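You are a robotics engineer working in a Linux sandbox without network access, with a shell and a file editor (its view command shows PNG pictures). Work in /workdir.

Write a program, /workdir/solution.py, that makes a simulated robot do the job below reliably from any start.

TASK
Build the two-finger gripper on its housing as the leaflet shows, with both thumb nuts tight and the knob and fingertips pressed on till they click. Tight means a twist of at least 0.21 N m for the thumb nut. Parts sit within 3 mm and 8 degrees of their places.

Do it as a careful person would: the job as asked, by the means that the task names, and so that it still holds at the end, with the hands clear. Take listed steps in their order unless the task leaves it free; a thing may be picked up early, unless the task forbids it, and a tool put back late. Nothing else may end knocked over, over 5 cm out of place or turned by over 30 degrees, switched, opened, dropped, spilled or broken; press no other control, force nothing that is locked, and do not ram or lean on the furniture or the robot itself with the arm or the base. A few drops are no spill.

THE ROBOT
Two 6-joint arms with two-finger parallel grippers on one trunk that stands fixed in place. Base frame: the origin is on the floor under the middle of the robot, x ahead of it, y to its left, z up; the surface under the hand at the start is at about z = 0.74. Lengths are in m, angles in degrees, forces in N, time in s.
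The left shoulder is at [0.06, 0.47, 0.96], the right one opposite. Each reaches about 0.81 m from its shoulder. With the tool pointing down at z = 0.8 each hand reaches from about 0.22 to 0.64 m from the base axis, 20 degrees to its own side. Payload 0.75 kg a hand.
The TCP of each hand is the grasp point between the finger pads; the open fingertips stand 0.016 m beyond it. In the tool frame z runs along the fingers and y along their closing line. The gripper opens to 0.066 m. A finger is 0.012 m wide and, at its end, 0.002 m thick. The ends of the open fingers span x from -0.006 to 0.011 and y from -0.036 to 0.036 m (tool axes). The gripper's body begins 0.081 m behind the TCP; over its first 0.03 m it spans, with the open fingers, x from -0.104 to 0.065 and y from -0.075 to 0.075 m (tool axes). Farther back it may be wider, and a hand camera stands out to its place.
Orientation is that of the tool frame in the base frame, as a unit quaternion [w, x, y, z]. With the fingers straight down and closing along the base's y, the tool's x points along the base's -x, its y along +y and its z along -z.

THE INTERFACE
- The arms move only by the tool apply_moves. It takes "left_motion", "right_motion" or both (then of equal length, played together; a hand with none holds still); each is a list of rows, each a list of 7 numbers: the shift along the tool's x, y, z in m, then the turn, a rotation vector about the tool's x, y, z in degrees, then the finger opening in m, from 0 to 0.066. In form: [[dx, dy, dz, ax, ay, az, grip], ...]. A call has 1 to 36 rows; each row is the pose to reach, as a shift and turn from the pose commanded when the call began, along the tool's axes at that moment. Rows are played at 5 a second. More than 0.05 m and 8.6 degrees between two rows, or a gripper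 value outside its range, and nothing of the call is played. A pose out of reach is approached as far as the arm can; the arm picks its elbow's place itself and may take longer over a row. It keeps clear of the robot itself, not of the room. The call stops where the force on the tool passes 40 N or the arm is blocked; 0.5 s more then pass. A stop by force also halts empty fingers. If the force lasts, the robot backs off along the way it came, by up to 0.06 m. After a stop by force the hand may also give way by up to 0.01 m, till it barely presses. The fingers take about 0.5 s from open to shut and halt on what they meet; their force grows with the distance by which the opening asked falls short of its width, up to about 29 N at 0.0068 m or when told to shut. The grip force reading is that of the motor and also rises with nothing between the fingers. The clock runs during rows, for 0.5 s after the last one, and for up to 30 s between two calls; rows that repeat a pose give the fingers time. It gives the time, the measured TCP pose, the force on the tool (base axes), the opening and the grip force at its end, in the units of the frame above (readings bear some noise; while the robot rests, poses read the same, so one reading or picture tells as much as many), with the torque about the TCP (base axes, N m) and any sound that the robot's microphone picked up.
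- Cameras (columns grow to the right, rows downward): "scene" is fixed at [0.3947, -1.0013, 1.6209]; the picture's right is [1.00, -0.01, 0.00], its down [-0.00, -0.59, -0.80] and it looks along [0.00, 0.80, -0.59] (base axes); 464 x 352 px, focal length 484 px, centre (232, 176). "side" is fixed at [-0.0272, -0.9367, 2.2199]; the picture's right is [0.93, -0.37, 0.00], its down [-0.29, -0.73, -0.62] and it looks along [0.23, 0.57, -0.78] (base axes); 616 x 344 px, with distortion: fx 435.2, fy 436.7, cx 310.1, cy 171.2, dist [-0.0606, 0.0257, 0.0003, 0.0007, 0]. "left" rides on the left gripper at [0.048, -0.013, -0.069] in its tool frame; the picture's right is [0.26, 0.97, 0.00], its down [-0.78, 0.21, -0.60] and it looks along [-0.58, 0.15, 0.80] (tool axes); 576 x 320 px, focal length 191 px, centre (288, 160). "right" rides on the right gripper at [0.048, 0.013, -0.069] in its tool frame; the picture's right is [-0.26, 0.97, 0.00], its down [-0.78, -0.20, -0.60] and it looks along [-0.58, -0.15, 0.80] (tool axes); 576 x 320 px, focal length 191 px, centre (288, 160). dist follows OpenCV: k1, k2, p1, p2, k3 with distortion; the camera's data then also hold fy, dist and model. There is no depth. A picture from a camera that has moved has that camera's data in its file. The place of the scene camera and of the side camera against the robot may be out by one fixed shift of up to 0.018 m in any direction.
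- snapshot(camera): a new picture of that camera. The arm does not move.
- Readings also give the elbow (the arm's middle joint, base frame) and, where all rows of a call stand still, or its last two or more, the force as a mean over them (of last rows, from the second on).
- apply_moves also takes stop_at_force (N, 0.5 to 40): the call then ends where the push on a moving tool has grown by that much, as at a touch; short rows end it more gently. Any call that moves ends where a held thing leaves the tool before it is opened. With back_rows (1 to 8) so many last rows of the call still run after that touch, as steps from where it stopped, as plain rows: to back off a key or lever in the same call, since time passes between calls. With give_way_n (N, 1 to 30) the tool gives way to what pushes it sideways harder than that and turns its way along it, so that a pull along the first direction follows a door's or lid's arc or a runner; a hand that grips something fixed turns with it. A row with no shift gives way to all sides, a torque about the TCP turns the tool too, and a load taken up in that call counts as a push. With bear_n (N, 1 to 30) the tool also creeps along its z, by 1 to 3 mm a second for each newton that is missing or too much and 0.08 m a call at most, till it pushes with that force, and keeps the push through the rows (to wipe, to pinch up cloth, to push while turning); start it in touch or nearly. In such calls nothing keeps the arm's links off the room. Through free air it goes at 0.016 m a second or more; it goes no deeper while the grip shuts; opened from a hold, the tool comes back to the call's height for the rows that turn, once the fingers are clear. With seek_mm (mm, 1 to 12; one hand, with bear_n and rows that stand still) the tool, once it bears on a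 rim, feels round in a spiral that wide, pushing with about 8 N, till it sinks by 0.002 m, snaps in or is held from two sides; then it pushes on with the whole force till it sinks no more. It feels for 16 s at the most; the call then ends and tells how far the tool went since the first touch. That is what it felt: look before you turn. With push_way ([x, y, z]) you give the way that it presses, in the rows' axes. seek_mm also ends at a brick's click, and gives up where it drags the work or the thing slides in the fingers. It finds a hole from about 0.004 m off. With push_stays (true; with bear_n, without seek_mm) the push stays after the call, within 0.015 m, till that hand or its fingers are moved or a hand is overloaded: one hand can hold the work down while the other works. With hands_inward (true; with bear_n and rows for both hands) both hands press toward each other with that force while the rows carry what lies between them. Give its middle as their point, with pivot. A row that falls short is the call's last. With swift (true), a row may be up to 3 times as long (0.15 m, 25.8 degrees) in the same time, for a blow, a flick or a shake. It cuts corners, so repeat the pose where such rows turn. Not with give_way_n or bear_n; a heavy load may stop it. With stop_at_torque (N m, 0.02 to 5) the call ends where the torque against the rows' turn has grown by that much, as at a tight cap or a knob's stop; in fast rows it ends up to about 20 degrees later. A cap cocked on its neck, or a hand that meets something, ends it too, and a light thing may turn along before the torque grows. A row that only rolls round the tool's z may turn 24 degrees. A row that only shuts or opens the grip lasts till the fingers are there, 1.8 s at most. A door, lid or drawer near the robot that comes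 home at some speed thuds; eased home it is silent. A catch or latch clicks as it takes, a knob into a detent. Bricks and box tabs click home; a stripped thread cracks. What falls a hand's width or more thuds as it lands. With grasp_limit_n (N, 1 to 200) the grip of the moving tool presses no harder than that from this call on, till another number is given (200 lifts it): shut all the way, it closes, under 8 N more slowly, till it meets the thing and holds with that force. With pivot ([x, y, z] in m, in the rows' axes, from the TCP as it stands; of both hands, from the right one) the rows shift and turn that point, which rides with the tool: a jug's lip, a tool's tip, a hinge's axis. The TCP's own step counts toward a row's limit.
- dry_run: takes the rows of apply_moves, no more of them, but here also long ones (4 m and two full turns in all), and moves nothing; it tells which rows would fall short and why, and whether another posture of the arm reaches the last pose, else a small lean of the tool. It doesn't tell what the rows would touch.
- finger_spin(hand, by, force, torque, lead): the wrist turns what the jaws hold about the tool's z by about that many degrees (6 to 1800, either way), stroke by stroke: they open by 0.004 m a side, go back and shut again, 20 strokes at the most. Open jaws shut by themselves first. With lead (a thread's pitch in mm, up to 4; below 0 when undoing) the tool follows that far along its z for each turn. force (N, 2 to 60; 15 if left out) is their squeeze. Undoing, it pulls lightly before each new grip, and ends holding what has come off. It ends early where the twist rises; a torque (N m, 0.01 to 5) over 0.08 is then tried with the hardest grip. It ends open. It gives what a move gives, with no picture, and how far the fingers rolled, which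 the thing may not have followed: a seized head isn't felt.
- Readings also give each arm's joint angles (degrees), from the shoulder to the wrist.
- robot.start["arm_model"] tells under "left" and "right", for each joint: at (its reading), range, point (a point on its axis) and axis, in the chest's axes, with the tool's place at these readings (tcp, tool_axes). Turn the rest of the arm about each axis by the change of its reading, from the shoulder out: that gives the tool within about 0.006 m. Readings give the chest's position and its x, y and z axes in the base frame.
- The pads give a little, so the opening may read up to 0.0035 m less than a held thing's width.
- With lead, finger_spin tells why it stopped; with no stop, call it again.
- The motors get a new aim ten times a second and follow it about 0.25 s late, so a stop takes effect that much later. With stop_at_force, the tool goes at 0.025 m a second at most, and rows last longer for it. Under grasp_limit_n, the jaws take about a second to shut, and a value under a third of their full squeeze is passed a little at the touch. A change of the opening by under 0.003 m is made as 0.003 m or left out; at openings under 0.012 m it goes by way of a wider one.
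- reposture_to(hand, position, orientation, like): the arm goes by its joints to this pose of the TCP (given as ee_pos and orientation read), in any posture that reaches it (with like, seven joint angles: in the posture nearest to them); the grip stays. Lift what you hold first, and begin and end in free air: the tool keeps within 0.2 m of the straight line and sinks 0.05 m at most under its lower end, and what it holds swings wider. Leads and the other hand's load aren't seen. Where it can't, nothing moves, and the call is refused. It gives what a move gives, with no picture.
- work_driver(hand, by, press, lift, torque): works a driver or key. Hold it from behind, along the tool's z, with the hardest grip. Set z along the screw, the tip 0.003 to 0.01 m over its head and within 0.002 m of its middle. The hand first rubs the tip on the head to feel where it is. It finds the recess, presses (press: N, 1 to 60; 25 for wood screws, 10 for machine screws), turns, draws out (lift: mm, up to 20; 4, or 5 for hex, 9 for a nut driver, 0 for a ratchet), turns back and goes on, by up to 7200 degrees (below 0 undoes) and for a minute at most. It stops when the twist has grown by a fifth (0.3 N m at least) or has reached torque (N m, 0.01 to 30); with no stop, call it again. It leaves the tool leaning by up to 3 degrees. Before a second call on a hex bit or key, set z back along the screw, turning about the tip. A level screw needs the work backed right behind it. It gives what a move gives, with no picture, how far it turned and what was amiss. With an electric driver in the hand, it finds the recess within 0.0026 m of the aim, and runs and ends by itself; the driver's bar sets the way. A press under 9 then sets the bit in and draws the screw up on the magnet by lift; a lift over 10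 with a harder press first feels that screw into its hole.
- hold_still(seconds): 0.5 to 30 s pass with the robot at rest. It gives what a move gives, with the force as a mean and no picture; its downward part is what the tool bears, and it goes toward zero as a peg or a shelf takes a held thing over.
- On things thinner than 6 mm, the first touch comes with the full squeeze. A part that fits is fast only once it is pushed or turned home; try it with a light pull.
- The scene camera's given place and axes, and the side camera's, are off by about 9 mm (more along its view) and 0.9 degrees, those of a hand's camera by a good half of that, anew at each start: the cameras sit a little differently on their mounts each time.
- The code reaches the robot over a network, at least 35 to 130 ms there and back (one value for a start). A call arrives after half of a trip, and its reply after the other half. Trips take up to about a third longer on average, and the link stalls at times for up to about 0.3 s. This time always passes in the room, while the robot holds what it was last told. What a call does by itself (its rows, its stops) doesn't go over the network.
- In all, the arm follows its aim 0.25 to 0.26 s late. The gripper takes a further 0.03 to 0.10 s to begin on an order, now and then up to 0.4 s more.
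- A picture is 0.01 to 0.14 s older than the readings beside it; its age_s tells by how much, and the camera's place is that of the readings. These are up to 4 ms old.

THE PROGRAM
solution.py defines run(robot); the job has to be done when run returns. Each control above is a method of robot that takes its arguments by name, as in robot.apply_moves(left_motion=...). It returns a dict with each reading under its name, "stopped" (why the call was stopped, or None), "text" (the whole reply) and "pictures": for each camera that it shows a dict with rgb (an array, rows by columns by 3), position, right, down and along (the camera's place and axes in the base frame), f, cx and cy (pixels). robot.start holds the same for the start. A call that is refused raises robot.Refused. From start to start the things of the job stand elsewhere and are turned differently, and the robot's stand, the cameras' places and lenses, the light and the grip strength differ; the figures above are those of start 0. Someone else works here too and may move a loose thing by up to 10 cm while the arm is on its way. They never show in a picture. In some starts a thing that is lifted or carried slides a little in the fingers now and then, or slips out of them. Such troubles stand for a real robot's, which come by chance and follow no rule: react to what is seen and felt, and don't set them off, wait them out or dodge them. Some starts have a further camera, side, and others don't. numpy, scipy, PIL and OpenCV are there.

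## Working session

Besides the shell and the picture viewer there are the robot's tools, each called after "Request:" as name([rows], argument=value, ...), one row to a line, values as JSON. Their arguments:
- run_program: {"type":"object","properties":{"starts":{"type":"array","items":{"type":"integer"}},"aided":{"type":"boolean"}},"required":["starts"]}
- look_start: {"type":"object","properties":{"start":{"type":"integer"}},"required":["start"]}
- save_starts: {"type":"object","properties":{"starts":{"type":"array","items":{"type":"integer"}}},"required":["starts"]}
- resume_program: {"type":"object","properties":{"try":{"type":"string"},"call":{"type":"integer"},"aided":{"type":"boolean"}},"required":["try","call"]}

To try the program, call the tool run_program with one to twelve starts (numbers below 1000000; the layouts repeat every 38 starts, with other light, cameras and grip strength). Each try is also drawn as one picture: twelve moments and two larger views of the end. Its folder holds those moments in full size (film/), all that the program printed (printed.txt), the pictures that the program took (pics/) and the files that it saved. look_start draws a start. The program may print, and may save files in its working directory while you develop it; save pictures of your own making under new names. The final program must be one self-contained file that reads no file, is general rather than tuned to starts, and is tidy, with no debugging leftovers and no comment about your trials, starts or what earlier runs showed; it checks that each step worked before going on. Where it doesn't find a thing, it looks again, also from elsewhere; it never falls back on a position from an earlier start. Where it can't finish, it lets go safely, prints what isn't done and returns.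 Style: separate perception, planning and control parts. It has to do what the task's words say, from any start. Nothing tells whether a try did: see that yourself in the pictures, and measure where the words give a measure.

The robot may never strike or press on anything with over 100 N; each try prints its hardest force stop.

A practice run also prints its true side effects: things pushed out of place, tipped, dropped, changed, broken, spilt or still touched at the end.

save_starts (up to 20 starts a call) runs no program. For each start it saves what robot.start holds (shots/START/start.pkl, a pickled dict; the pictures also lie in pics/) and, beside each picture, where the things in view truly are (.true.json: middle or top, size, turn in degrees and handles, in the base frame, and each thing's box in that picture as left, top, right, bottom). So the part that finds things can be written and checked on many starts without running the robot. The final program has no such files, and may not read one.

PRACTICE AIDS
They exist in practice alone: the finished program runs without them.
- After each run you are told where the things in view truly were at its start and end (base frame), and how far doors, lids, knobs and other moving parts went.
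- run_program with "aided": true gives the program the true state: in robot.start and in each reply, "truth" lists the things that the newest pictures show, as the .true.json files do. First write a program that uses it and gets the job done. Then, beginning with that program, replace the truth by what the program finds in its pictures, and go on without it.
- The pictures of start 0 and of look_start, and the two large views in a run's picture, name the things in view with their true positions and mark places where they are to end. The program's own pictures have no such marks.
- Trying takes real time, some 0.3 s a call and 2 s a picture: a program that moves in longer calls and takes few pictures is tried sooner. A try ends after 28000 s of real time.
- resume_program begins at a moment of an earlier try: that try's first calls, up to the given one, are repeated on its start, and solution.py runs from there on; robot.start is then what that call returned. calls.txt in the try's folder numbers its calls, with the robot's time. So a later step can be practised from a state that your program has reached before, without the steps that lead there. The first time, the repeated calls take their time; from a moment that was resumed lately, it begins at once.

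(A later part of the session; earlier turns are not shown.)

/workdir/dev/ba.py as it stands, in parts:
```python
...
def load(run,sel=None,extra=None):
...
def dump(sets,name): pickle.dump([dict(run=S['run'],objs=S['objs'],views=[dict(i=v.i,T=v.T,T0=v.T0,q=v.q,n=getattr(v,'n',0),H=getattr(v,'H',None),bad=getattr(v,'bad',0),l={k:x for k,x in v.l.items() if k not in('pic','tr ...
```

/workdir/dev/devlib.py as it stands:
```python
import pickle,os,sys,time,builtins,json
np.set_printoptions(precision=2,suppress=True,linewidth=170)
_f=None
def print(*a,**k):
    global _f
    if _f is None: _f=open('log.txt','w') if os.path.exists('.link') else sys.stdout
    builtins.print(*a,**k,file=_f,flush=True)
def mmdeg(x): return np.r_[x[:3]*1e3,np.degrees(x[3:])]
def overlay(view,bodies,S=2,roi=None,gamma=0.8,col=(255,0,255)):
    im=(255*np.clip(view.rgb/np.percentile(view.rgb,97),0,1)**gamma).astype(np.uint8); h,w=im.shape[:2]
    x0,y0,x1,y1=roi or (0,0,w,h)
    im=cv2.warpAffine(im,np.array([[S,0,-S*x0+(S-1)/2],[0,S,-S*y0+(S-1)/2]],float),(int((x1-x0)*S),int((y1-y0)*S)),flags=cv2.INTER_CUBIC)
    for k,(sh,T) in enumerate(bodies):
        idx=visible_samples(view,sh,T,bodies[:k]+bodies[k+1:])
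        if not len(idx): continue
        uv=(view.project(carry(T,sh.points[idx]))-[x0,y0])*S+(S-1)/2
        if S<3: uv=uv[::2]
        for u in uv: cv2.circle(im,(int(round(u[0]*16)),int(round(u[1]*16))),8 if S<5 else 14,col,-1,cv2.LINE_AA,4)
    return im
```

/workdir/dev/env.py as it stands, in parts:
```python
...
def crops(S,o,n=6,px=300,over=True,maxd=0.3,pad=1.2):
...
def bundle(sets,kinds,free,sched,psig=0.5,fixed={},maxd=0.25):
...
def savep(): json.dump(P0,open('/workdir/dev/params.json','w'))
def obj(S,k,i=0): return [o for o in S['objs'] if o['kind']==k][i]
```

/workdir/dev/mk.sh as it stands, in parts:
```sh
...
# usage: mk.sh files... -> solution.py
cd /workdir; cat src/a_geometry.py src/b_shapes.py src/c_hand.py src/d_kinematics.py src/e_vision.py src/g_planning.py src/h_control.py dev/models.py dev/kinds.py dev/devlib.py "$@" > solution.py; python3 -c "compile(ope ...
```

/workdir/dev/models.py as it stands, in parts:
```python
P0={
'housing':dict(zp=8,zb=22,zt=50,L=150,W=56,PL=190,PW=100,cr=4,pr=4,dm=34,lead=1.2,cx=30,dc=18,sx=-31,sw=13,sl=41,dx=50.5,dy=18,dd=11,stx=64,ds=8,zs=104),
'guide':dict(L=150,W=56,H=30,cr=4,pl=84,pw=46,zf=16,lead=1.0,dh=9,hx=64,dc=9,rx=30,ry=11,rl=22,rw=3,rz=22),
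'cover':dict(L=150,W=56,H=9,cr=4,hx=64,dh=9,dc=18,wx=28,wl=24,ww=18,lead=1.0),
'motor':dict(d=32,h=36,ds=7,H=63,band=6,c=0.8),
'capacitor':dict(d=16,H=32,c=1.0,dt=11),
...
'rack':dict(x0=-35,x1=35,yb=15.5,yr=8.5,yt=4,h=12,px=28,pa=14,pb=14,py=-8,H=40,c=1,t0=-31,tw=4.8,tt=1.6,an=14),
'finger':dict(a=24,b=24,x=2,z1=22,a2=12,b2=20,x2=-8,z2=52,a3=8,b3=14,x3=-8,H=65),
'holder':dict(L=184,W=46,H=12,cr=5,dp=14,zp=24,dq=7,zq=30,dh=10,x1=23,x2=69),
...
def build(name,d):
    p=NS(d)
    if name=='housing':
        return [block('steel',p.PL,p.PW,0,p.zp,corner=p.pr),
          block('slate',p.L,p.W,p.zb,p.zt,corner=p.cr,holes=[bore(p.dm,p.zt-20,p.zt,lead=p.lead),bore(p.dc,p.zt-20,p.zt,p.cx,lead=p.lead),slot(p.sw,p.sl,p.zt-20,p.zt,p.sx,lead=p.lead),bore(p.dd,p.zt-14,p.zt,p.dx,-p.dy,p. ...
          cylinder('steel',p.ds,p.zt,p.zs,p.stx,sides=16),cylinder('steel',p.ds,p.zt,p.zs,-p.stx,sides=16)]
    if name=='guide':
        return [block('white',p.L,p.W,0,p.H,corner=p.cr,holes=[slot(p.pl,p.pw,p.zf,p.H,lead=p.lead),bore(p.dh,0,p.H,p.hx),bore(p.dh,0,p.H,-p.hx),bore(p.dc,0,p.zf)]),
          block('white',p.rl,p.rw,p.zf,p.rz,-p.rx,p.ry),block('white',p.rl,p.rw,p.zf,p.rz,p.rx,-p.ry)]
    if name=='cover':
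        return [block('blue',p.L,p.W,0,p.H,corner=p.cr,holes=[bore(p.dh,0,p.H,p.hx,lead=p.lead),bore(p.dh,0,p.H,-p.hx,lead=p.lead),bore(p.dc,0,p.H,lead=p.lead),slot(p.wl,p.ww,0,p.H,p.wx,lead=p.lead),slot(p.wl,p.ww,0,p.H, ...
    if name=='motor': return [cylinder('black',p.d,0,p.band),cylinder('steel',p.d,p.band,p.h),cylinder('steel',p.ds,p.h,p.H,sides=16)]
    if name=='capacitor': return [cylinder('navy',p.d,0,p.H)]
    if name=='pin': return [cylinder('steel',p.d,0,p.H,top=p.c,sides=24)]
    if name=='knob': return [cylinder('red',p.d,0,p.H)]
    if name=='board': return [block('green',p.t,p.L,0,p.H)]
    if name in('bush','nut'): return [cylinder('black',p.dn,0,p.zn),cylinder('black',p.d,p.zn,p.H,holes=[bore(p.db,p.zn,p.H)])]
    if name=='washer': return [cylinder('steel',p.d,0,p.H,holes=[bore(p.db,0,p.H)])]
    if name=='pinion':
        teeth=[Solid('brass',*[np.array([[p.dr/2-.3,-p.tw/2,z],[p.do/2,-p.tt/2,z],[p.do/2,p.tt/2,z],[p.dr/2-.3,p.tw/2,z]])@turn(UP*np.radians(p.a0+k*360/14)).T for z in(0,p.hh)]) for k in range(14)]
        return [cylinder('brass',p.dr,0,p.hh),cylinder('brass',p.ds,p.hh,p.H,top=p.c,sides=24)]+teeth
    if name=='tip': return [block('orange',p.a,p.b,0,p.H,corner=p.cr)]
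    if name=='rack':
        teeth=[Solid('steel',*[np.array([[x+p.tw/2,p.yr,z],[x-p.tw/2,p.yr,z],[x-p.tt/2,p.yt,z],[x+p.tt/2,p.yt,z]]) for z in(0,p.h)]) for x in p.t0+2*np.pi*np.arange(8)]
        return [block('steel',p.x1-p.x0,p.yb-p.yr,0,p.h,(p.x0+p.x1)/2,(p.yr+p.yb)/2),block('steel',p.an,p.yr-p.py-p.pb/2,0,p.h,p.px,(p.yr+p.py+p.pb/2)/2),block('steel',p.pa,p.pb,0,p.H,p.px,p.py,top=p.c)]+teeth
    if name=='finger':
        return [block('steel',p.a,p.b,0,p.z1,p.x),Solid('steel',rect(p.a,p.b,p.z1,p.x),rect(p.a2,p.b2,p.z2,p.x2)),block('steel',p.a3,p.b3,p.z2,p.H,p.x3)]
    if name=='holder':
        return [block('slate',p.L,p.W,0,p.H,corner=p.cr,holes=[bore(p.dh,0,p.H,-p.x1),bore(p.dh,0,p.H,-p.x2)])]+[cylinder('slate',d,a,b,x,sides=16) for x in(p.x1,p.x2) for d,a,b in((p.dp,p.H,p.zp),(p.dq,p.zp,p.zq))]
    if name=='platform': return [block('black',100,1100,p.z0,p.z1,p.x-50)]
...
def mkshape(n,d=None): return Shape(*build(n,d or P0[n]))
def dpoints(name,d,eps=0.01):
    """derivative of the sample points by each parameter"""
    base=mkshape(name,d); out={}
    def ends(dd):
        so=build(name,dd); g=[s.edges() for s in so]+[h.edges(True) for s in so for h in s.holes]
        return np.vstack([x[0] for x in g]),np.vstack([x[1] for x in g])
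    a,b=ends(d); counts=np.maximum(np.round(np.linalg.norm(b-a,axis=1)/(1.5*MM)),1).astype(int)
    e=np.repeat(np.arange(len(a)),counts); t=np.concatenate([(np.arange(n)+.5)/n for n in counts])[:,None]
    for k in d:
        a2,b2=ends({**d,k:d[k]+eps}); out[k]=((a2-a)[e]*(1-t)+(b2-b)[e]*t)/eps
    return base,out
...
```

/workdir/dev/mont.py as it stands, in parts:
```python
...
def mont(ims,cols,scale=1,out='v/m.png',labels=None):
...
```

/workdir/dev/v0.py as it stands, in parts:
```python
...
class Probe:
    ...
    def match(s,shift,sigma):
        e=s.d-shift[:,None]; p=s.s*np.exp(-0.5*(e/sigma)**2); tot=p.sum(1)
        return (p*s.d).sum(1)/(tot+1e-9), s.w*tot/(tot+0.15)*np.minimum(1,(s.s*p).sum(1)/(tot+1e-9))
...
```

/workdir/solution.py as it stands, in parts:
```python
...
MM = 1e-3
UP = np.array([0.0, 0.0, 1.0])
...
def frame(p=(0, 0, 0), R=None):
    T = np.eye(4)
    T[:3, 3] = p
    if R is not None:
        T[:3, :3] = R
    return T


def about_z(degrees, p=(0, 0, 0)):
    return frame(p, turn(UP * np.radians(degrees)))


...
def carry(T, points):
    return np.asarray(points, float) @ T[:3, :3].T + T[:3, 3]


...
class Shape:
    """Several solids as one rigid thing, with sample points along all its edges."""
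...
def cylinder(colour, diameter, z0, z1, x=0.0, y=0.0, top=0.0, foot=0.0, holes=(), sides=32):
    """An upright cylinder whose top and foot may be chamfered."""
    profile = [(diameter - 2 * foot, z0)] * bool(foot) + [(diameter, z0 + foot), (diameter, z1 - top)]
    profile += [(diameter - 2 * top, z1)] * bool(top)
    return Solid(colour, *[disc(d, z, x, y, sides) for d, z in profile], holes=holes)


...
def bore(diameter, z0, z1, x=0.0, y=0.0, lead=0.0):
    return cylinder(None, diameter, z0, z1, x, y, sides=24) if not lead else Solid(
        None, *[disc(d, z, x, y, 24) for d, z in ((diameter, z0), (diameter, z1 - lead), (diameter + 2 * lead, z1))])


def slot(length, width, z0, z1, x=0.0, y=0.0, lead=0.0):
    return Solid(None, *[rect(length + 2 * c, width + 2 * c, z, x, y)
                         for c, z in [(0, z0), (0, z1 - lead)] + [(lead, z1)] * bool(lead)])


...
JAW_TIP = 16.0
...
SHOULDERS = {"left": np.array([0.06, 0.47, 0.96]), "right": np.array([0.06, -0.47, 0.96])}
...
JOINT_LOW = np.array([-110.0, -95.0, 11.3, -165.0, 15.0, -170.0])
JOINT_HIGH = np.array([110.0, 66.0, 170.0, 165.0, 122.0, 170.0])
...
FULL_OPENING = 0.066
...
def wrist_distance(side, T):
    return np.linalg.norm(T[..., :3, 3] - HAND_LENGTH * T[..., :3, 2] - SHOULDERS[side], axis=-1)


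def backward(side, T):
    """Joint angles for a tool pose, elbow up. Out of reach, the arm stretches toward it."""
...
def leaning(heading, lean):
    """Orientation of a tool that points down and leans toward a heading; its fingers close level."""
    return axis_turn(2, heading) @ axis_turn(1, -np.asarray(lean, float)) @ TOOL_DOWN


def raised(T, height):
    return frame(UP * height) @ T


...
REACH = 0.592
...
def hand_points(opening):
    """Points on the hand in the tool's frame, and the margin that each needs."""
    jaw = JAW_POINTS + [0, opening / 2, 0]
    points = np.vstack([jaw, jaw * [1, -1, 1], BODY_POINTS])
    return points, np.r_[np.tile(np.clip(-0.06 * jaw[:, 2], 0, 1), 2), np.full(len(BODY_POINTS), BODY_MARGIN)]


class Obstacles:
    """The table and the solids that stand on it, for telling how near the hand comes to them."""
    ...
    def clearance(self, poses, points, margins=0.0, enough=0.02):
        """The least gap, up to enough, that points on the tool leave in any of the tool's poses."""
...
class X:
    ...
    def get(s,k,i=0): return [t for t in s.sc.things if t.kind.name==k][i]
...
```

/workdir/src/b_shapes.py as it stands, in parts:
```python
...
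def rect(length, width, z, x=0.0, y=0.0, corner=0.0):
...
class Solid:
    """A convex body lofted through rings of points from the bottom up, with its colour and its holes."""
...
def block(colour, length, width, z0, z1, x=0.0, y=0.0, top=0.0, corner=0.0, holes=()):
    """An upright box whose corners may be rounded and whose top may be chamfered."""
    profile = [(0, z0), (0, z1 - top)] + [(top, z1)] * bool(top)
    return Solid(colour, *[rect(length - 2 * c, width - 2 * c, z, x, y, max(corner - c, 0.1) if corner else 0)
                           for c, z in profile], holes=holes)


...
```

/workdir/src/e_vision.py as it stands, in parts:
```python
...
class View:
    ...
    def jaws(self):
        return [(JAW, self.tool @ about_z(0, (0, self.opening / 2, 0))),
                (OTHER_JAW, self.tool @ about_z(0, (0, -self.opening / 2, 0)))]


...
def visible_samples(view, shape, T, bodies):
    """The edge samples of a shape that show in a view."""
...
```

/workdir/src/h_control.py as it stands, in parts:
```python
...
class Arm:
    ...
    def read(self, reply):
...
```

View /workdir/v/m.png

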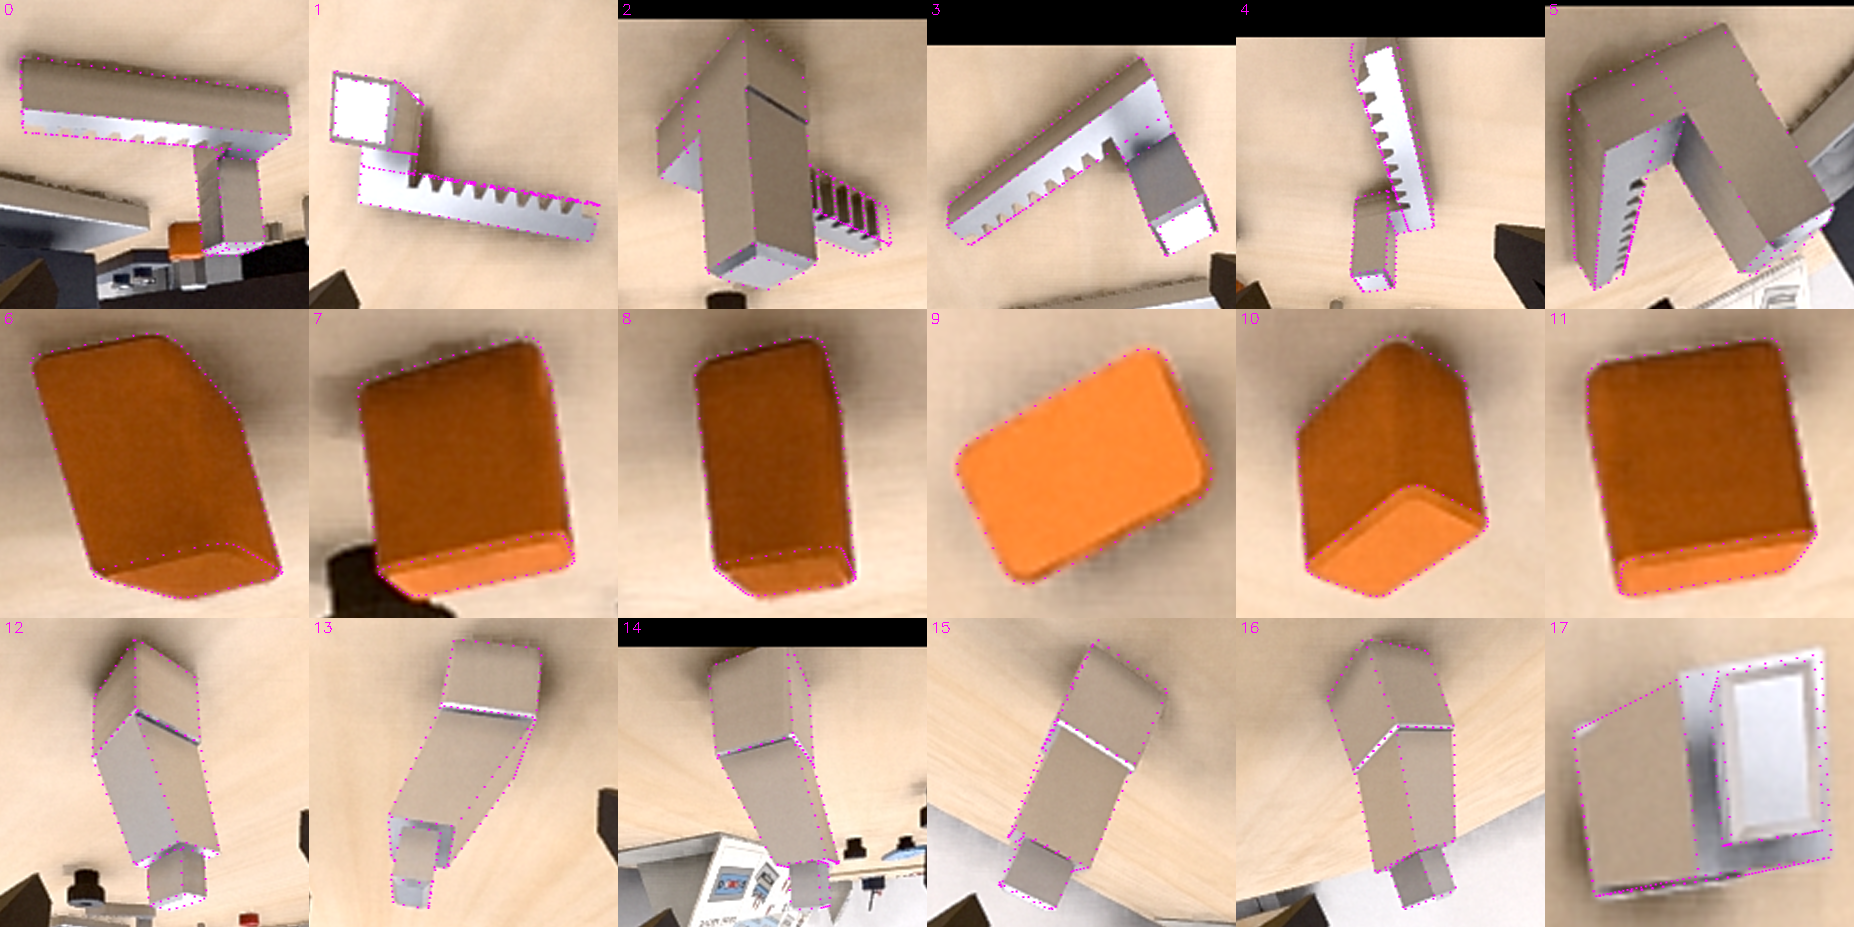

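```bash
cd /workdir; python3 - <<'EOF'
s=open('dev/models.py').read()
s=s.replace("Solid('steel',rect(p.a,p.b,p.z1,p.x),rect(p.a2,p.b2,p.z2,p.x2)),block('steel',p.a3,p.b3,p.z2,p.H,p.x3)]","Solid('steel',rect(p.a1,p.b1,p.z1,p.x1),rect(p.a2,p.b2,p.z2,p.x2)),block('steel',p.a3,p.b3,p.z2,p.H,p.x3,top=p.c)]")
s=s.replace("'finger':dict(a=24,","'finger':dict(a1=20,b1=20,x1=2,c=1.2,a=24,")
open('dev/models.py','w').write(s)
EOF
cat > dev/t12.py <<'EOF'
exec(open('/workdir/dev/env.py').read())
S=pickle.load(open('dev/S15b.pkl','rb'))
P0['rack'].update(yr=9,yt=4.7,t0=-30.5,tw=4.6,tt=1.6)
ALL=[k for k in P0 if k!='platform']
best=[]
for t0 in np.arange(-34,-27,0.5):
    P0['rack']['t0']=t0; sh=mkshape('rack'); s=0
    for i in (0,1):
      T=obj(S,'rack',i)['T']
      for v in S['views']:
        if np.linalg.norm(v.eye-T[:3,3])>0.15: continue
        idx=visible_samples(v,sh,T,v.jaws())
        if len(idx)>10:
            p=Probe(v,sh,T,idx,3); s+=p.match(np.zeros(len(idx)),.8)[1].sum()/p.weights.sum()
    best.append((round(s,2),t0))
print(best); P0['rack']['t0']=max(best)[1]
best=[]
for a0 in np.arange(0,25.7,1.5):
    P0['pinion']['a0']=a0; sh=mkshape('pinion'); s=0
    T=obj(S,'pinion')['T']
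    for v in S['views']:
        if np.linalg.norm(v.eye-T[:3,3])>0.15: continue
        idx=visible_samples(v,sh,T,v.jaws())
        if len(idx)>10:
            p=Probe(v,sh,T,idx,3); s+=p.match(np.zeros(len(idx)),.8)[1].sum()/p.weights.sum()
    best.append((round(s,2),a0))
print(best); P0['pinion']['a0']=max(best)[1]
bundle([S],ALL,{k:1 for k in ALL},[(4,1.0),(3,.8),(3,.8),(3,.7),(3,.7),(3,.7)],psig=.3,fixed={'rack':'x0 yb H','finger':'H x','housing':'lead','guide':'lead','cover':'lead','pinion':'a0'})
savep(); pickle.dump(S,open('dev/S15c.pkl','wb'))
ims=[]
for k,i in(('rack',1),('pinion',0),('guide',0),('board',0)): ims+=crops(S,obj(S,k,i),5,380,over=True,pad=1.05)
mont(ims,5)
EOF
time python3 dev/t12.py
```

```text
[(np.float64(9.94), np.float64(-34.0)), (np.float64(9.58), np.float64(-33.5)), (np.float64(9.43), np.float64(-33.0)), (np.float64(9.53), np.float64(-32.5)), (np.float64(9.64), np.float64(-32.0)), (np.float64(9.6), np.float64(-31.5)), (np.float64(9.66), np.float64(-31.0)), (np.float64(9.72), np.float64(-30.5)), (np.float64(9.6), np.float64(-30.0)), (np.float64(9.82), np.float64(-29.5)), (np.float64(10.31), np.float64(-29.0)), (np.float64(10.63), np.float64(-28.5)), (np.float64(10.78), np.float64(-28.0)), (np.float64(10.41), np.float64(-27.5))]
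[(np.float64(4.36), np.float64(0.0)), (np.float64(4.38), np.float64(1.5)), (np.float64(4.39), np.float64(3.0)), (np.float64(4.48), np.float64(4.5)), (np.float64(4.57), np.float64(6.0)), (np.float64(4.64), np.float64(7.5)), (np.float64(4.73), np.float64(9.0)), (np.float64(4.86), np.float64(10.5)), (np.float64(4.96), np.float64(12.0)), (np.float64(4.96), np.float64(13.5)), (np.float64(4.86), np.float64(15.0)), (np.float64(4.7), np.float64(16.5)), (np.float64(4.6), np.float64(18.0)), (np.float64(4.53), np.float64(19.5)), (np.float64(4.4), np.float64(21.0)), (np.float64(4.35), np.float64(22.5)), (np.float64(4.33), np.float64(24.0)), (np.float64(4.35), np.float64(25.5))]Traceback (most recent call last):
  File "/workdir/dev/t12.py", line 28, in <module>
    bundle([S],ALL,{k:1 for k in ALL},[(4,1.0),(3,.8),(3,.8),(3,.7),(3,.7),(3,.7)],psig=.3,fixed={'rack':'x0 yb H','finger':'H x','housing':'lead','guide':'lead','cover':'lead','pinion':'a0'})
    ~~~~~~^^^^^^^^^^^^^^^^^^^^^^^^^^^^^^^^^^^^^^^^^^^^^^^^^^^^^^^^^^^^^^^^^^^^^^^^^^^^^^^^^^^^^^^^^^^^^^^^^^^^^^^^^^^^^^^^^^^^^^^^^^^^^^^^^^^^^^^^^^^^^^^^^^^^^^^^^^^^^^^^^^^^^^^^^^^^^^^^^^^^^^
  File "<string>", line 23, in bundle
  File "<string>", line 68, in dpoints
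ValueError: operands could not be broadcast together with shapes (716,3) (516,3) 

real	0m1.409s
user	0m1.447s
sys	0m0.163s
```

```bash
cd /workdir; sed -i "s/out\[k\]=((a2-a)\[e\]\*(1-t)+(b2-b)\[e\]\*t)\/eps/out[k]=((a2-a)[e]*(1-t)+(b2-b)[e]*t)\/eps if len(a2)==len(a) else 0*a[e]/" dev/models.py; sed -i 's/^print(best); //' dev/t12.py; time python3 dev/t12.py
```

```text
rms 0.41 housing 0.66 washer 0.72 pin 0.61 holder 0.66 cover 0.74 rack 0.56 tip 0.48 pinion 0.68 bush 0.75 board 0.73 guide 0.71 motor 0.71 capacitor 0.70 finger 0.58 knob 0.74 nut 0.72
housing zp=12.68 zb=24.17 zt=53.42 L=150.21 W=55.94 PL=190.13 PW=99.65 cr=4.31 pr=4.67 dm=32.91 lead=0.00 cx=29.56 dc=16.44 sx=-31.14 sw=13.01 sl=41.30 dx=50.08 dy=18.06 dd=10.48 stx=63.12 ds=7.47 zs=102.37
guide L=149.95 W=55.92 H=28.83 cr=4.09 pl=78.74 pw=46.76 zf=16.83 lead=0.00 dh=8.29 hx=63.34 dc=7.61 rx=28.63 ry=10.01 rl=21.46? rw=3.14 rz=23.89
cover L=150.03 W=55.97 H=8.17 cr=3.84 hx=63.01 dh=9.02 dc=17.59 wx=28.00 wl=24.30 ww=15.73 lead=0.00
motor d=31.71 h=38.40 ds=5.15 H=62.44 band=7.40 c=0.80?
capacitor d=15.38 H=31.46 c=1.00? dt=11.00?
pin d=9.91 H=25.93 c=1.16
knob d=21.79 H=11.91 c=1.00?
board t=10.85 L=39.70 H=32.48
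bush d=21.72 H=16.55 dn=16.57 zn=7.77 db=12.54
nut d=26.82 H=23.74 dn=18.67 zn=12.09 db=10.02
washer d=22.82 H=3.84 db=9.33?
pinion dr=23.49 do=31.64 tw=-0.17 tt=0.96 hh=11.57 ds=11.88 H=39.91 c=1.16 a0=13.50
tip a=13.92 b=20.91 H=20.93 cr=2.47 c=1.00?
rack x0=-35.00 x1=35.04 yb=15.50 yr=8.64 yt=4.62 h=11.85 px=28.06 pa=14.16 pb=14.13 py=-7.61 H=40.00 c=1.54 t0=-28.27 tw=4.22 tt=1.56 an=14.11
finger a1=21.38 b1=20.13 x1=2.18 c=1.22 a=21.78 b=22.87 x=2.00 z1=21.42 a2=14.11 b2=19.95 x2=-8.18 z2=52.06 a3=8.24 b3=13.93 x3=-8.09 H=65.00
holder L=181.38 W=39.95 H=13.36 cr=4.07 dp=17.41 zp=24.00? dq=9.13? zq=28.38? dh=9.58 x1=21.91 x2=67.44
real	0m9.847s
user	0m9.653s
sys	0m0.506s
```

View /workdir/v/m.png

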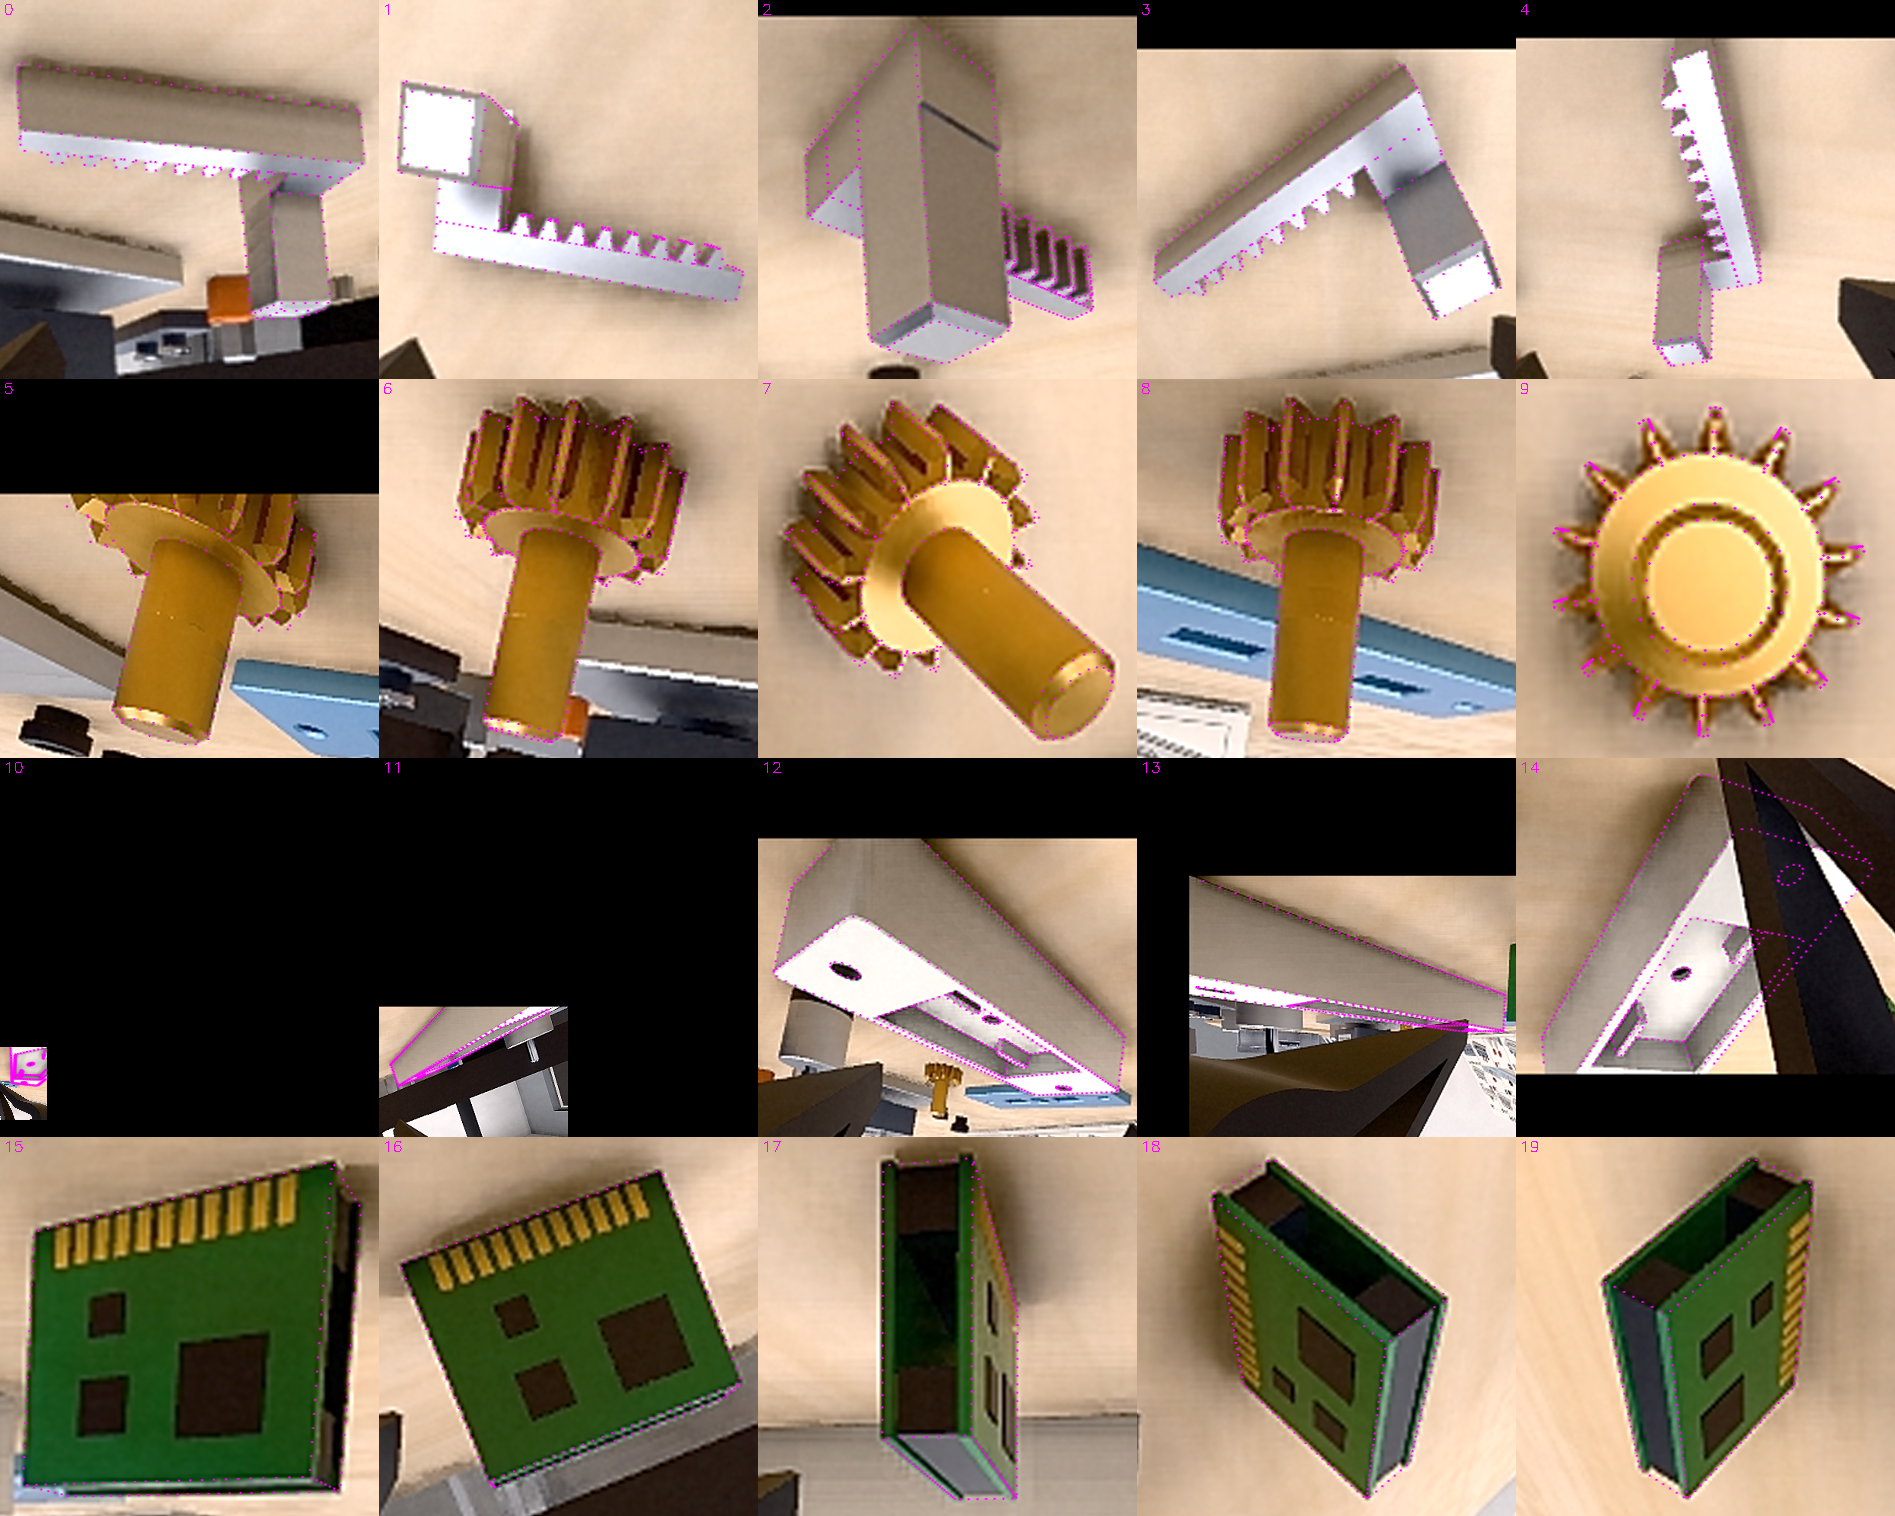

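```bash
cd /workdir; cat > src/c_parts.py <<'EOF'


# ======================================================================================
# The kit (each part's own axes are those of the housing once it is fitted; mm)
# ======================================================================================

class Grip:
    """Two opposite faces to hold a part by: their distance, the height of their top and how deep the fingertips go."""

    def __init__(self, width, top, depths, across="y", x=0.0, y=0.0, force=200, cost=0.0):
        self.width, self.top, self.depths, self.x, self.y = width, top, depths, x, y
        self.headings, self.force, self.cost = (0, 180) if across == "y" else (90, -90), force, cost


class Kind:
    """A sort of thing. It looks and fits the same after a turn by period degrees; 0 stands for round."""

    def __init__(self, name, period, solids, grips=(), marked=None):
        self.name, self.period, self.grips = name, period, grips
        self.shape = Shape(*solids, marked=marked)


def tooth(colour, root, tip, height, pose):
    """A tooth along x; root and tip are each a distance and a width."""
    outline = [(root[0], -root[1] / 2), (tip[0], -tip[1] / 2), (tip[0], tip[1] / 2), (root[0], root[1] / 2)]
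    return Solid(colour, *[carry(pose, [(x, y, z) for x, y in outline]) for z in (0, height)])


HOUSING = Kind("housing", 360, [
    block("steel", 190, 99.7, 0, 12.6, corner=4.6),
    block("slate", 150, 56, 24.1, 53.5, corner=4.2, holes=[
        bore(33, 28, 53.5), bore(16.6, 33, 53.5, 29.5), slot(13, 41.3, 33, 53.5, -31),
        bore(10.5, 40, 53.5, 50, -18), bore(10.5, 40, 53.5, -50, 18)]),
    *[cylinder("steel", 7.6, 53.5, 103, x, sides=16) for x in (63, -63)]])
HOLDER = Kind("washer holder", 360, [
    block("slate", 181.5, 40, 0, 13.4, corner=4, holes=[bore(9.6, 0, 13.4, x) for x in (-22.5, -67.5)]),
    *[cylinder("slate", d, z0, z1, x, sides=16) for x in (22.5, 67.5) for d, z0, z1 in ((17.4, 13.4, 24), (8, 24, 28.5))]])
BOARD = Kind("driver board", 180, [block("green", 11, 39.8, 0, 32.6)],
             [Grip(11, 33, (9,), "x"), Grip(40, 33, (7,), "y", cost=3)])
CAPACITOR = Kind("capacitor", 0, [cylinder("navy", 15.5, 0, 31.6, sides=24)], [Grip(16, 32, (9,))])
MOTOR = Kind("motor", 0, [cylinder("black", 31.8, 0, 7.3), cylinder("steel", 31.8, 7.3, 38.5),
                          cylinder("steel", 5.4, 38.5, 62.5, sides=16)], [Grip(32, 38.5, (9,))])
PIN = Kind("dowel pin", 0, [cylinder("steel", 10, 0, 26, top=1.2, sides=24)], [Grip(10, 26, (9,))])
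GUIDE = Kind("rack guide", 180, [
    block("white", 150, 56, 0, 28.9, corner=4, holes=[slot(78.7, 46.8, 16.8, 28.9), bore(8.4, 0, 28.9, 63), bore(8.4, 0, 28.9, -63)]),
    *[block("white", 21.5, 3.1, 16.8, 23.9, -28.6 * way, 10 * way) for way in (1, -1)]], [Grip(56, 29, (14,))])
PINION = Kind("pinion", 360 / 14, [
    cylinder("brass", 23.4, 0, 11.6), cylinder("brass", 11.9, 11.6, 40, top=1.2, sides=24),
    *[tooth("brass", (11.4, 2.0), (15.8, 0.7), 11, about_z(90 + k * 360 / 14)) for k in range(14)]], [Grip(12, 40, (15, 11))])
RACK = Kind("rack", 360, [
    block("steel", 70, 6.9, 0, 11.9, 0, 19.65), block("steel", 14.1, 9.2, 0, 11.9, 28, 11.6),
    block("steel", 14.1, 14.1, 0, 40, 28, 0, top=1.5),
    *[tooth("steel", (0, 4.2), (4, 1.6), 11.9, about_z(-90, (2 * np.pi * (k - 4.5), 16.25, 0))) for k in range(8)]],
    [Grip(14, 40, (17, 12), "x", 28), Grip(14, 40, (17, 12), "y", 28)])
COVER = Kind("cover", 180, [block("blue", 150, 56, 0, 8.2, corner=4, holes=[
    bore(17.6, 0, 8.2), *[bore(9, 0, 8.2, x) for x in (63, -63)], *[slot(24.3, 15.7, 0, 8.2, x) for x in (28, -28)]])],
    [Grip(56, 9, (7,))])
BUSH = Kind("guide bush", 0, [cylinder("black", 16.6, 0, 7.8), cylinder("black", 21.8, 7.8, 16.6, holes=[bore(12.6, 7.8, 16.6)])],
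            [Grip(22, 17, (7,))])
KNOB = Kind("knob", 0, [cylinder("red", 21.8, 0, 12)], [Grip(22, 13, (9,))])
WASHER = Kind("washer", 0, [cylinder("steel", 22.8, 0, 3.9, holes=[bore(9.4, 0, 3.9)])], [Grip(23, 4, (6,))])
NUT = Kind("thumb nut", 0, [cylinder("black", 18.6, 0, 12.1), cylinder("black", 26.9, 12.1, 23.8, holes=[bore(10, 12.1, 23.8)])],
           [Grip(27, 24, (10,))])
FINGER = Kind("finger", 360, [
    block("steel", 22, 22.6, 0, 21.5), Solid("steel", rect(21.3, 20.1, 21.5), rect(14.1, 20, 52, -10.1)),
    block("steel", 8.2, 14, 52, 65, -10.1, top=1.2)],
    [Grip(20, 52, (14,), "y", -7), Grip(8, 65, (11,), "x", -10, cost=2)])
FINGERTIP = Kind("fingertip", 180, [block("orange", 14, 21, 0, 21, corner=2.4)],
                 [Grip(14, 21.5, (13,), "x"), Grip(21, 21.5, (13,), "y")])

PLATFORM = Shape(block("black", 100, 1100, 31, 95, 126), spacing=50)


class Seat:
    """A part's place on the housing, and the height above it at which the part first engages."""

    def __init__(self, kind, x, y, z, entry, yaw=0.0):
        self.kind, self.local, self.entry = kind, about_z(yaw, np.array([x, y, z]) * MM), entry * MM


SEATS = [
    Seat(BOARD, -31, 0, 32, 22), Seat(CAPACITOR, 29.5, 0, 32, 22), Seat(MOTOR, 0, 0, 28, 26),
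    Seat(PIN, 50, -18, 40, 14), Seat(PIN, -50, 18, 40, 14),
    Seat(GUIDE, 0, 0, 54, 50), Seat(PINION, 0, 0, 71, 20),
    Seat(RACK, 0, 0, 71, 13), Seat(RACK, 0, 0, 71, 13, 180),
    Seat(COVER, 0, 0, 84, 27), Seat(BUSH, 0, 0, 85, 26), Seat(KNOB, 0, 0, 102, 9),
    Seat(WASHER, 63, 0, 93, 11), Seat(WASHER, -63, 0, 93, 11), Seat(NUT, 63, 0, 97, 7), Seat(NUT, -63, 0, 97, 7),
    Seat(FINGER, 28, 0, 94, 17), Seat(FINGER, -28, 0, 94, 17, 180),
    Seat(FINGERTIP, 17.9, 0, 146, 13), Seat(FINGERTIP, -17.9, 0, 146, 13)]
EOF
cat > src/g_planning2.py <<'EOF'


# ======================================================================================
# Planning: how to hold a part
# ======================================================================================

LEANS = (0, 8, -8, 15, -15, 22, -22, 29, -29, 36, -36)
PAD = np.array([3.7, 0.0, 11.0]) * MM
HOVER = 30 * MM


class Hold:
    """A tool pose in a part's frame, the fingers closing across one of its grips."""

    def __init__(self, grip, heading, lean, depth):
        self.grip, self.lean, self.width = grip, lean, grip.width * MM
        R = leaning(heading, lean)
        drop = (JAW_TIP * MM - PAD[2]) * np.cos(np.radians(lean)) + 4.8 * MM * abs(np.sin(np.radians(lean)))
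        self.local = frame(np.array([grip.x, grip.y, grip.top - depth]) * MM + drop * UP - R @ PAD, R)
        self.cost = grip.cost + (lean / 12) ** 2 + 0.3 * (lean < 0) + 0.4 * (grip.depths[0] - depth)

    def opening(self, gap):
        return min(self.width + 2 * gap, FULL_OPENING)


def holds_of(kind):
    return [Hold(grip, heading, lean, depth) for grip in kind.grips for depth in grip.depths for lean in LEANS
            for heading in (grip.headings if kind.period > 180 else grip.headings[:1])]


def alike(kind, T):
    """The poses that can't be told from T."""
    step = kind.period or 15
    return np.array([T @ about_z(a) for a in np.arange(0, 359, step)])


def posture_cost(side, tools, rise):
    """How awkward tool poses are, with room to rise above them; infinite where they can't be reached."""
    cost = np.zeros(len(tools))
    for T in (tools, raised(tools, rise)):
        q = backward(side, T)
        limit = np.minimum(q - JOINT_LOW, JOINT_HIGH - q)[:, [0, 1, 3, 4, 5]].min(1)
        spare = REACH - wrist_distance(side, T)
        now = 3 * np.clip(1 - spare / 0.04, 0, 1) ** 2 + 3 * np.clip(1 - limit / 20, 0, 1) ** 2 + (q[:, 3] / 60) ** 2 + (q[:, 5] / 150) ** 2
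        cost = np.maximum(cost, np.where((spare > 0) & (limit > 3) & (q[:, 2] < JOINT_HIGH[2] - 5), now, np.inf))
    return cost


def best_stance(side, hold, poses, obstacles, gap, rise, bound=np.inf):
    """Of a part's alike poses, the one at which a hold is best taken or let go, and its cost."""
    tools = poses @ hold.local
    costs = posture_cost(side, tools, rise)
    points, margins = hand_points(hold.opening(gap))
    best = bound, None
    for k in np.argsort(costs):
        if costs[k] >= best[0]:
            break
        room = obstacles.clearance([raised(tools[k], h) for h in (0, 0.012, 0.03)], points, margins, 5 * MM)
        cost = costs[k] + 0.25 * (5 - room / MM) ** 2
        if room > 0.7 * MM and cost < best[0]:
            best = cost, poses[k]
    return best if best[1] is not None else (np.inf, None)


class Transfer:
    """One arm taking a part with one hold from one pose to another."""

    def __init__(self, cost, side, hold, start, goal):
        self.cost, self.side, self.hold, self.start, self.goal = cost, side, hold, start, goal


def plan_transfer(kind, starts, goals, rise, obstacles, bound=np.inf):
    """The best single transfer from any of the starts to any of the goals, or None."""
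    best = None
    for hold in sorted(holds_of(kind), key=lambda h: h.cost):
        for side in SHOULDERS:
            if min(posture_cost(side, P @ hold.local, h).min() for P, h in ((goals, rise),)) + hold.cost >= bound:
                continue
            take, start = best_stance(side, hold, starts, obstacles, 6 * MM, HOVER, bound - hold.cost)
            if start is not None:
                put, goal = best_stance(side, hold, goals, obstacles, 2.5 * MM, rise, bound - hold.cost - take)
                if goal is not None:
                    bound = hold.cost + take + put
                    best = Transfer(bound, side, hold, start, goal)
    return best
EOF
cat > dev/mk.sh <<'EOF'
#!/bin/bash
# usage: mk.sh files... -> solution.py
cd /workdir; cat src/[a-h]*.py dev/devlib.py "$@" > solution.py; python3 -c "compile(open('solution.py').read(),'s','exec')"
EOF
cat > dev/truthlib.py <<'EOF'
TK={'gripper housing':HOUSING,'motor':MOTOR,'driver board':BOARD,'capacitor':CAPACITOR,'rack guide':GUIDE,'gripper cover':COVER,'pinion':PINION,'guide bush':BUSH,'dowel pin':PIN,'toothed rack':RACK,'thick washer':WASHER,'gripper finger':FINGER,'pinion knob':KNOB,'thumb nut':NUT}
TOFF={RACK:(0,-7.6,0),FINGER:(2,0,0)}
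def truth(start): return json.load(open(f'/workdir/shots/{start}/pics/000_scene.true.json'))['things']
def tpose(t): return about_z(t['yaw'],[t['centre'][0],t['centre'][1],t['foot_top_z'][0]])@frame(np.array(TOFF.get(TK[t['name']],(0,0,0)))*MM)
LEAF=Shape(Solid('white',rect(160,640,0,690,130),rect(10,640,270,765,130)),spacing=50)
EOF
cat > dev/e2.py <<'EOF'
import sys,glob
for f in sorted(glob.glob('/workdir/src/[a-h]*.py'))+['/workdir/dev/%s.py'%n for n in 'devlib truthlib mont'.split()]: exec(compile(open(f).read(),f,'exec'))
EOF
cat > dev/t13.py <<'EOF'
exec(open('/workdir/dev/e2.py').read())
import time
for st in range(28):
    tr=truth(st); th=[(TK[t['name']],tpose(t)) for t in tr]; H=[T for k,T in th if k is HOUSING][0]
    out=[]; t0=time.time(); placed=[(HOUSING.shape,H),(PLATFORM,frame([0,0,.74]))]
    for s in SEATS:
        G=H@s.local; O=Obstacles(placed)
        # best placing alone
        b=(np.inf,None)
        for hold in sorted(holds_of(s.kind),key=lambda h:h.cost):
            for side in SHOULDERS:
                c,g=best_stance(side,hold,alike(s.kind,G),O,2.5*MM,s.entry+.015,b[0]-hold.cost)
                if c+hold.cost<b[0]: b=(c+hold.cost,side[0]+'%d'%hold.lean)
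        out.append('%s:%.0f'%(b[1],min(b[0],99))); placed.append((s.kind.shape,G))
    print(st,' '.join(out),'%.1fs'%(time.time()-t0))
EOF
python3 dev/t13.py
```

```text
0 l0:3 l0:3 l0:0 l0:1 l15:3 l0:0 l0:0 l0:0 l0:0 l0:1 l0:1 l0:0 None:99 None:99 l0:0 l0:0 l0:0 l0:0 l0:0 l0:0 0.9s
1 r15:5 r0:4 r8:1 r0:1 r22:6 r8:1 r8:1 r8:1 r15:2 r8:2 r8:2 r8:1 None:99 None:99 r0:0 l15:2 r8:1 r15:3 r8:1 r15:3 0.7s
2 r15:6 r8:4 r8:1 r0:1 r22:7 r15:2 r8:1 r8:1 r15:3 r8:3 r8:2 r8:1 None:99 None:99 r0:0 l15:2 r8:1 r15:3 r15:2 r15:4 0.7s
3 l8:5 l22:7 l15:2 r15:3 l8:5 l15:4 l15:2 r22:4 l15:2 l15:4 l15:3 l15:2 None:99 None:99 r15:2 l8:0 r22:5 l15:3 l22:6 l15:3 0.7s
4 r0:3 r0:3 r0:0 l8:2 r15:3 r0:0 r0:0 r0:0 r0:0 r0:1 r0:1 r0:0 None:99 None:99 l8:0 r0:0 r8:1 r0:0 r8:1 r0:0 1.0s
5 r15:8 l15:5 l15:3 l8:2 r15:5 l22:4 l22:3 l15:2 r15:3 l22:5 l22:5 l22:4 None:99 None:99 l8:0 r15:2 l15:3 r22:6 l22:4 r22:5 0.7s
6 l0:3 l0:3 l0:0 l0:1 l15:3 l0:0 l0:0 l0:0 l0:0 l0:1 l0:1 l0:0 None:99 None:99 l8:0 l0:0 l0:0 l0:0 l0:0 l0:0 0.8s
7 r15:7 r8:4 r8:1 r0:1 r22:8 r15:2 r8:1 r8:1 r15:4 r15:3 r15:3 r8:2 None:99 None:99 r0:0 r22:4 r8:2 r15:4 r15:2 r15:4 0.6s
8 l8:4 l15:5 l8:1 l22:7 l15:3 l15:2 l8:1 l15:3 l8:1 l15:3 l8:3 l8:1 None:99 None:99 l22:4 l0:0 l15:4 l8:2 l15:4 l15:2 0.6s
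9 l0:3 l15:5 l8:1 l15:2 l8:4 l8:1 l8:1 l15:2 l8:1 l8:2 l8:2 l8:1 None:99 None:99 r15:2 l0:0 l15:3 l8:1 l15:3 l8:1 0.7s
10 l15:5 l0:3 l8:1 l0:1 l22:5 l8:1 l8:1 l8:0 l15:2 l8:2 l8:2 l8:1 None:99 None:99 l0:0 l22:5 l8:0 l15:2 l8:1 l15:2 0.6s
11 l36:12 l22:9 l22:8 l22:5 l29:10 r36:10 l22:5 r29:6 l22:4 r36:11 r29:10 l22:5 None:99 None:99 r15:3 l22:4 r29:7 l22:8 l29:7 l22:6 0.5s
12 r0:3 r8:4 r0:0 r15:3 r15:3 r0:0 r0:0 r8:1 r0:0 r0:1 r0:1 r0:0 None:99 None:99 r15:2 r0:0 r8:1 r0:0 r8:1 r0:0 0.7s
13 l0:3 l0:3 l0:0 l0:1 l15:3 l0:0 l0:0 l0:0 l0:0 l0:1 l0:1 l0:0 None:99 None:99 l0:0 l0:0 l0:0 l0:0 l0:0 l0:0 0.8s
14 l22:8 r8:4 r15:2 r0:1 l15:7 r15:3 r15:2 r8:1 r22:5 r15:4 r15:3 r15:2 None:99 None:99 r8:0 l15:2 r15:2 r22:5 r15:3 r22:5 0.6s
15 l0:3 l8:4 l0:0 l8:1 l8:4 l0:0 l0:0 l8:1 l0:0 l0:1 l0:2 l0:0 None:99 None:99 r8:0 l0:0 l8:1 l0:0 l8:1 l0:0 0.9s
16 l8:4 l15:5 l8:2 r29:7 l15:4 l15:2 l15:2 l22:4 l8:1 l15:3 l15:3 l15:2 None:99 None:99 l22:4 l8:0 l22:5 l15:2 l22:4 l15:2 0.7s
17 l0:3 l0:3 l0:0 l0:1 l15:3 l0:0 l0:0 l0:0 l0:0 l0:1 l0:1 l0:0 None:99 None:99 l0:0 l0:0 l0:0 l0:0 l0:0 l0:0 0.8s
18 l0:3 l8:4 l8:1 r0:1 l8:4 l8:1 l8:0 l8:1 l0:0 l8:1 l8:2 l8:1 None:99 None:99 r8:0 l0:0 l8:1 l0:0 l15:2 l8:1 0.9s
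19 l0:3 l8:4 l0:0 l8:1 l8:4 l0:1 l8:0 l8:1 l0:0 l0:1 l8:2 l8:1 None:99 None:99 l15:2 l0:0 l8:1 l0:0 l8:1 l8:1 0.8s
20 l0:3 l8:4 l0:0 l8:1 l15:4 l0:0 l0:0 l8:1 l0:0 l0:1 l0:1 l0:0 None:99 None:99 r8:1 l0:0 l8:1 l0:0 l8:1 l0:0 0.9s
21 l-22:9 l8:4 l15:2 l8:1 l22:7 l15:3 l15:2 l8:1 l22:5 l15:4 l15:4 l15:2 None:99 None:99 l8:0 l29:8 l15:2 l22:5 l15:2 l22:5 0.5s
22 l0:3 l0:3 l0:0 l0:1 l15:3 l0:0 l0:0 l0:0 l0:0 l0:1 l0:1 l0:0 None:99 None:99 l8:0 l0:0 l0:0 l0:0 l8:1 l0:0 0.8s
23 l8:4 l0:3 l0:0 l0:1 l15:2 l0:0 l0:0 l0:0 l8:1 l0:1 l0:2 l0:0 None:99 None:99 l0:0 r8:1 l0:0 l8:1 l0:1 l8:1 0.9s
24 r15:6 r8:4 r8:1 r0:1 l15:6 r8:2 r8:1 r8:1 r15:3 r8:3 r8:2 r8:1 None:99 None:99 r0:0 l15:2 r8:1 r15:3 r8:2 r15:4 0.7s
25 l0:3 l0:3 l0:0 l0:1 l-15:4 l0:0 l0:0 l0:0 l0:0 l0:1 l0:1 l0:0 None:99 None:99 l0:0 l0:0 l0:0 l0:0 l0:0 l0:0 0.9s
26 r15:8 r8:4 r15:2 r0:1 l29:10 r15:3 r15:2 r8:1 r22:4 r15:3 r15:3 r15:2 None:99 None:99 r8:0 r22:4 r15:2 r22:5 r15:2 r22:5 0.6s
27 r0:3 r8:4 r0:0 r15:3 r15:3 r0:0 r0:0 r8:1 r0:0 r0:1 r0:1 r0:0 None:99 None:99 r15:2 r0:0 r8:1 r0:0 r8:1 r0:0 0.8s
```

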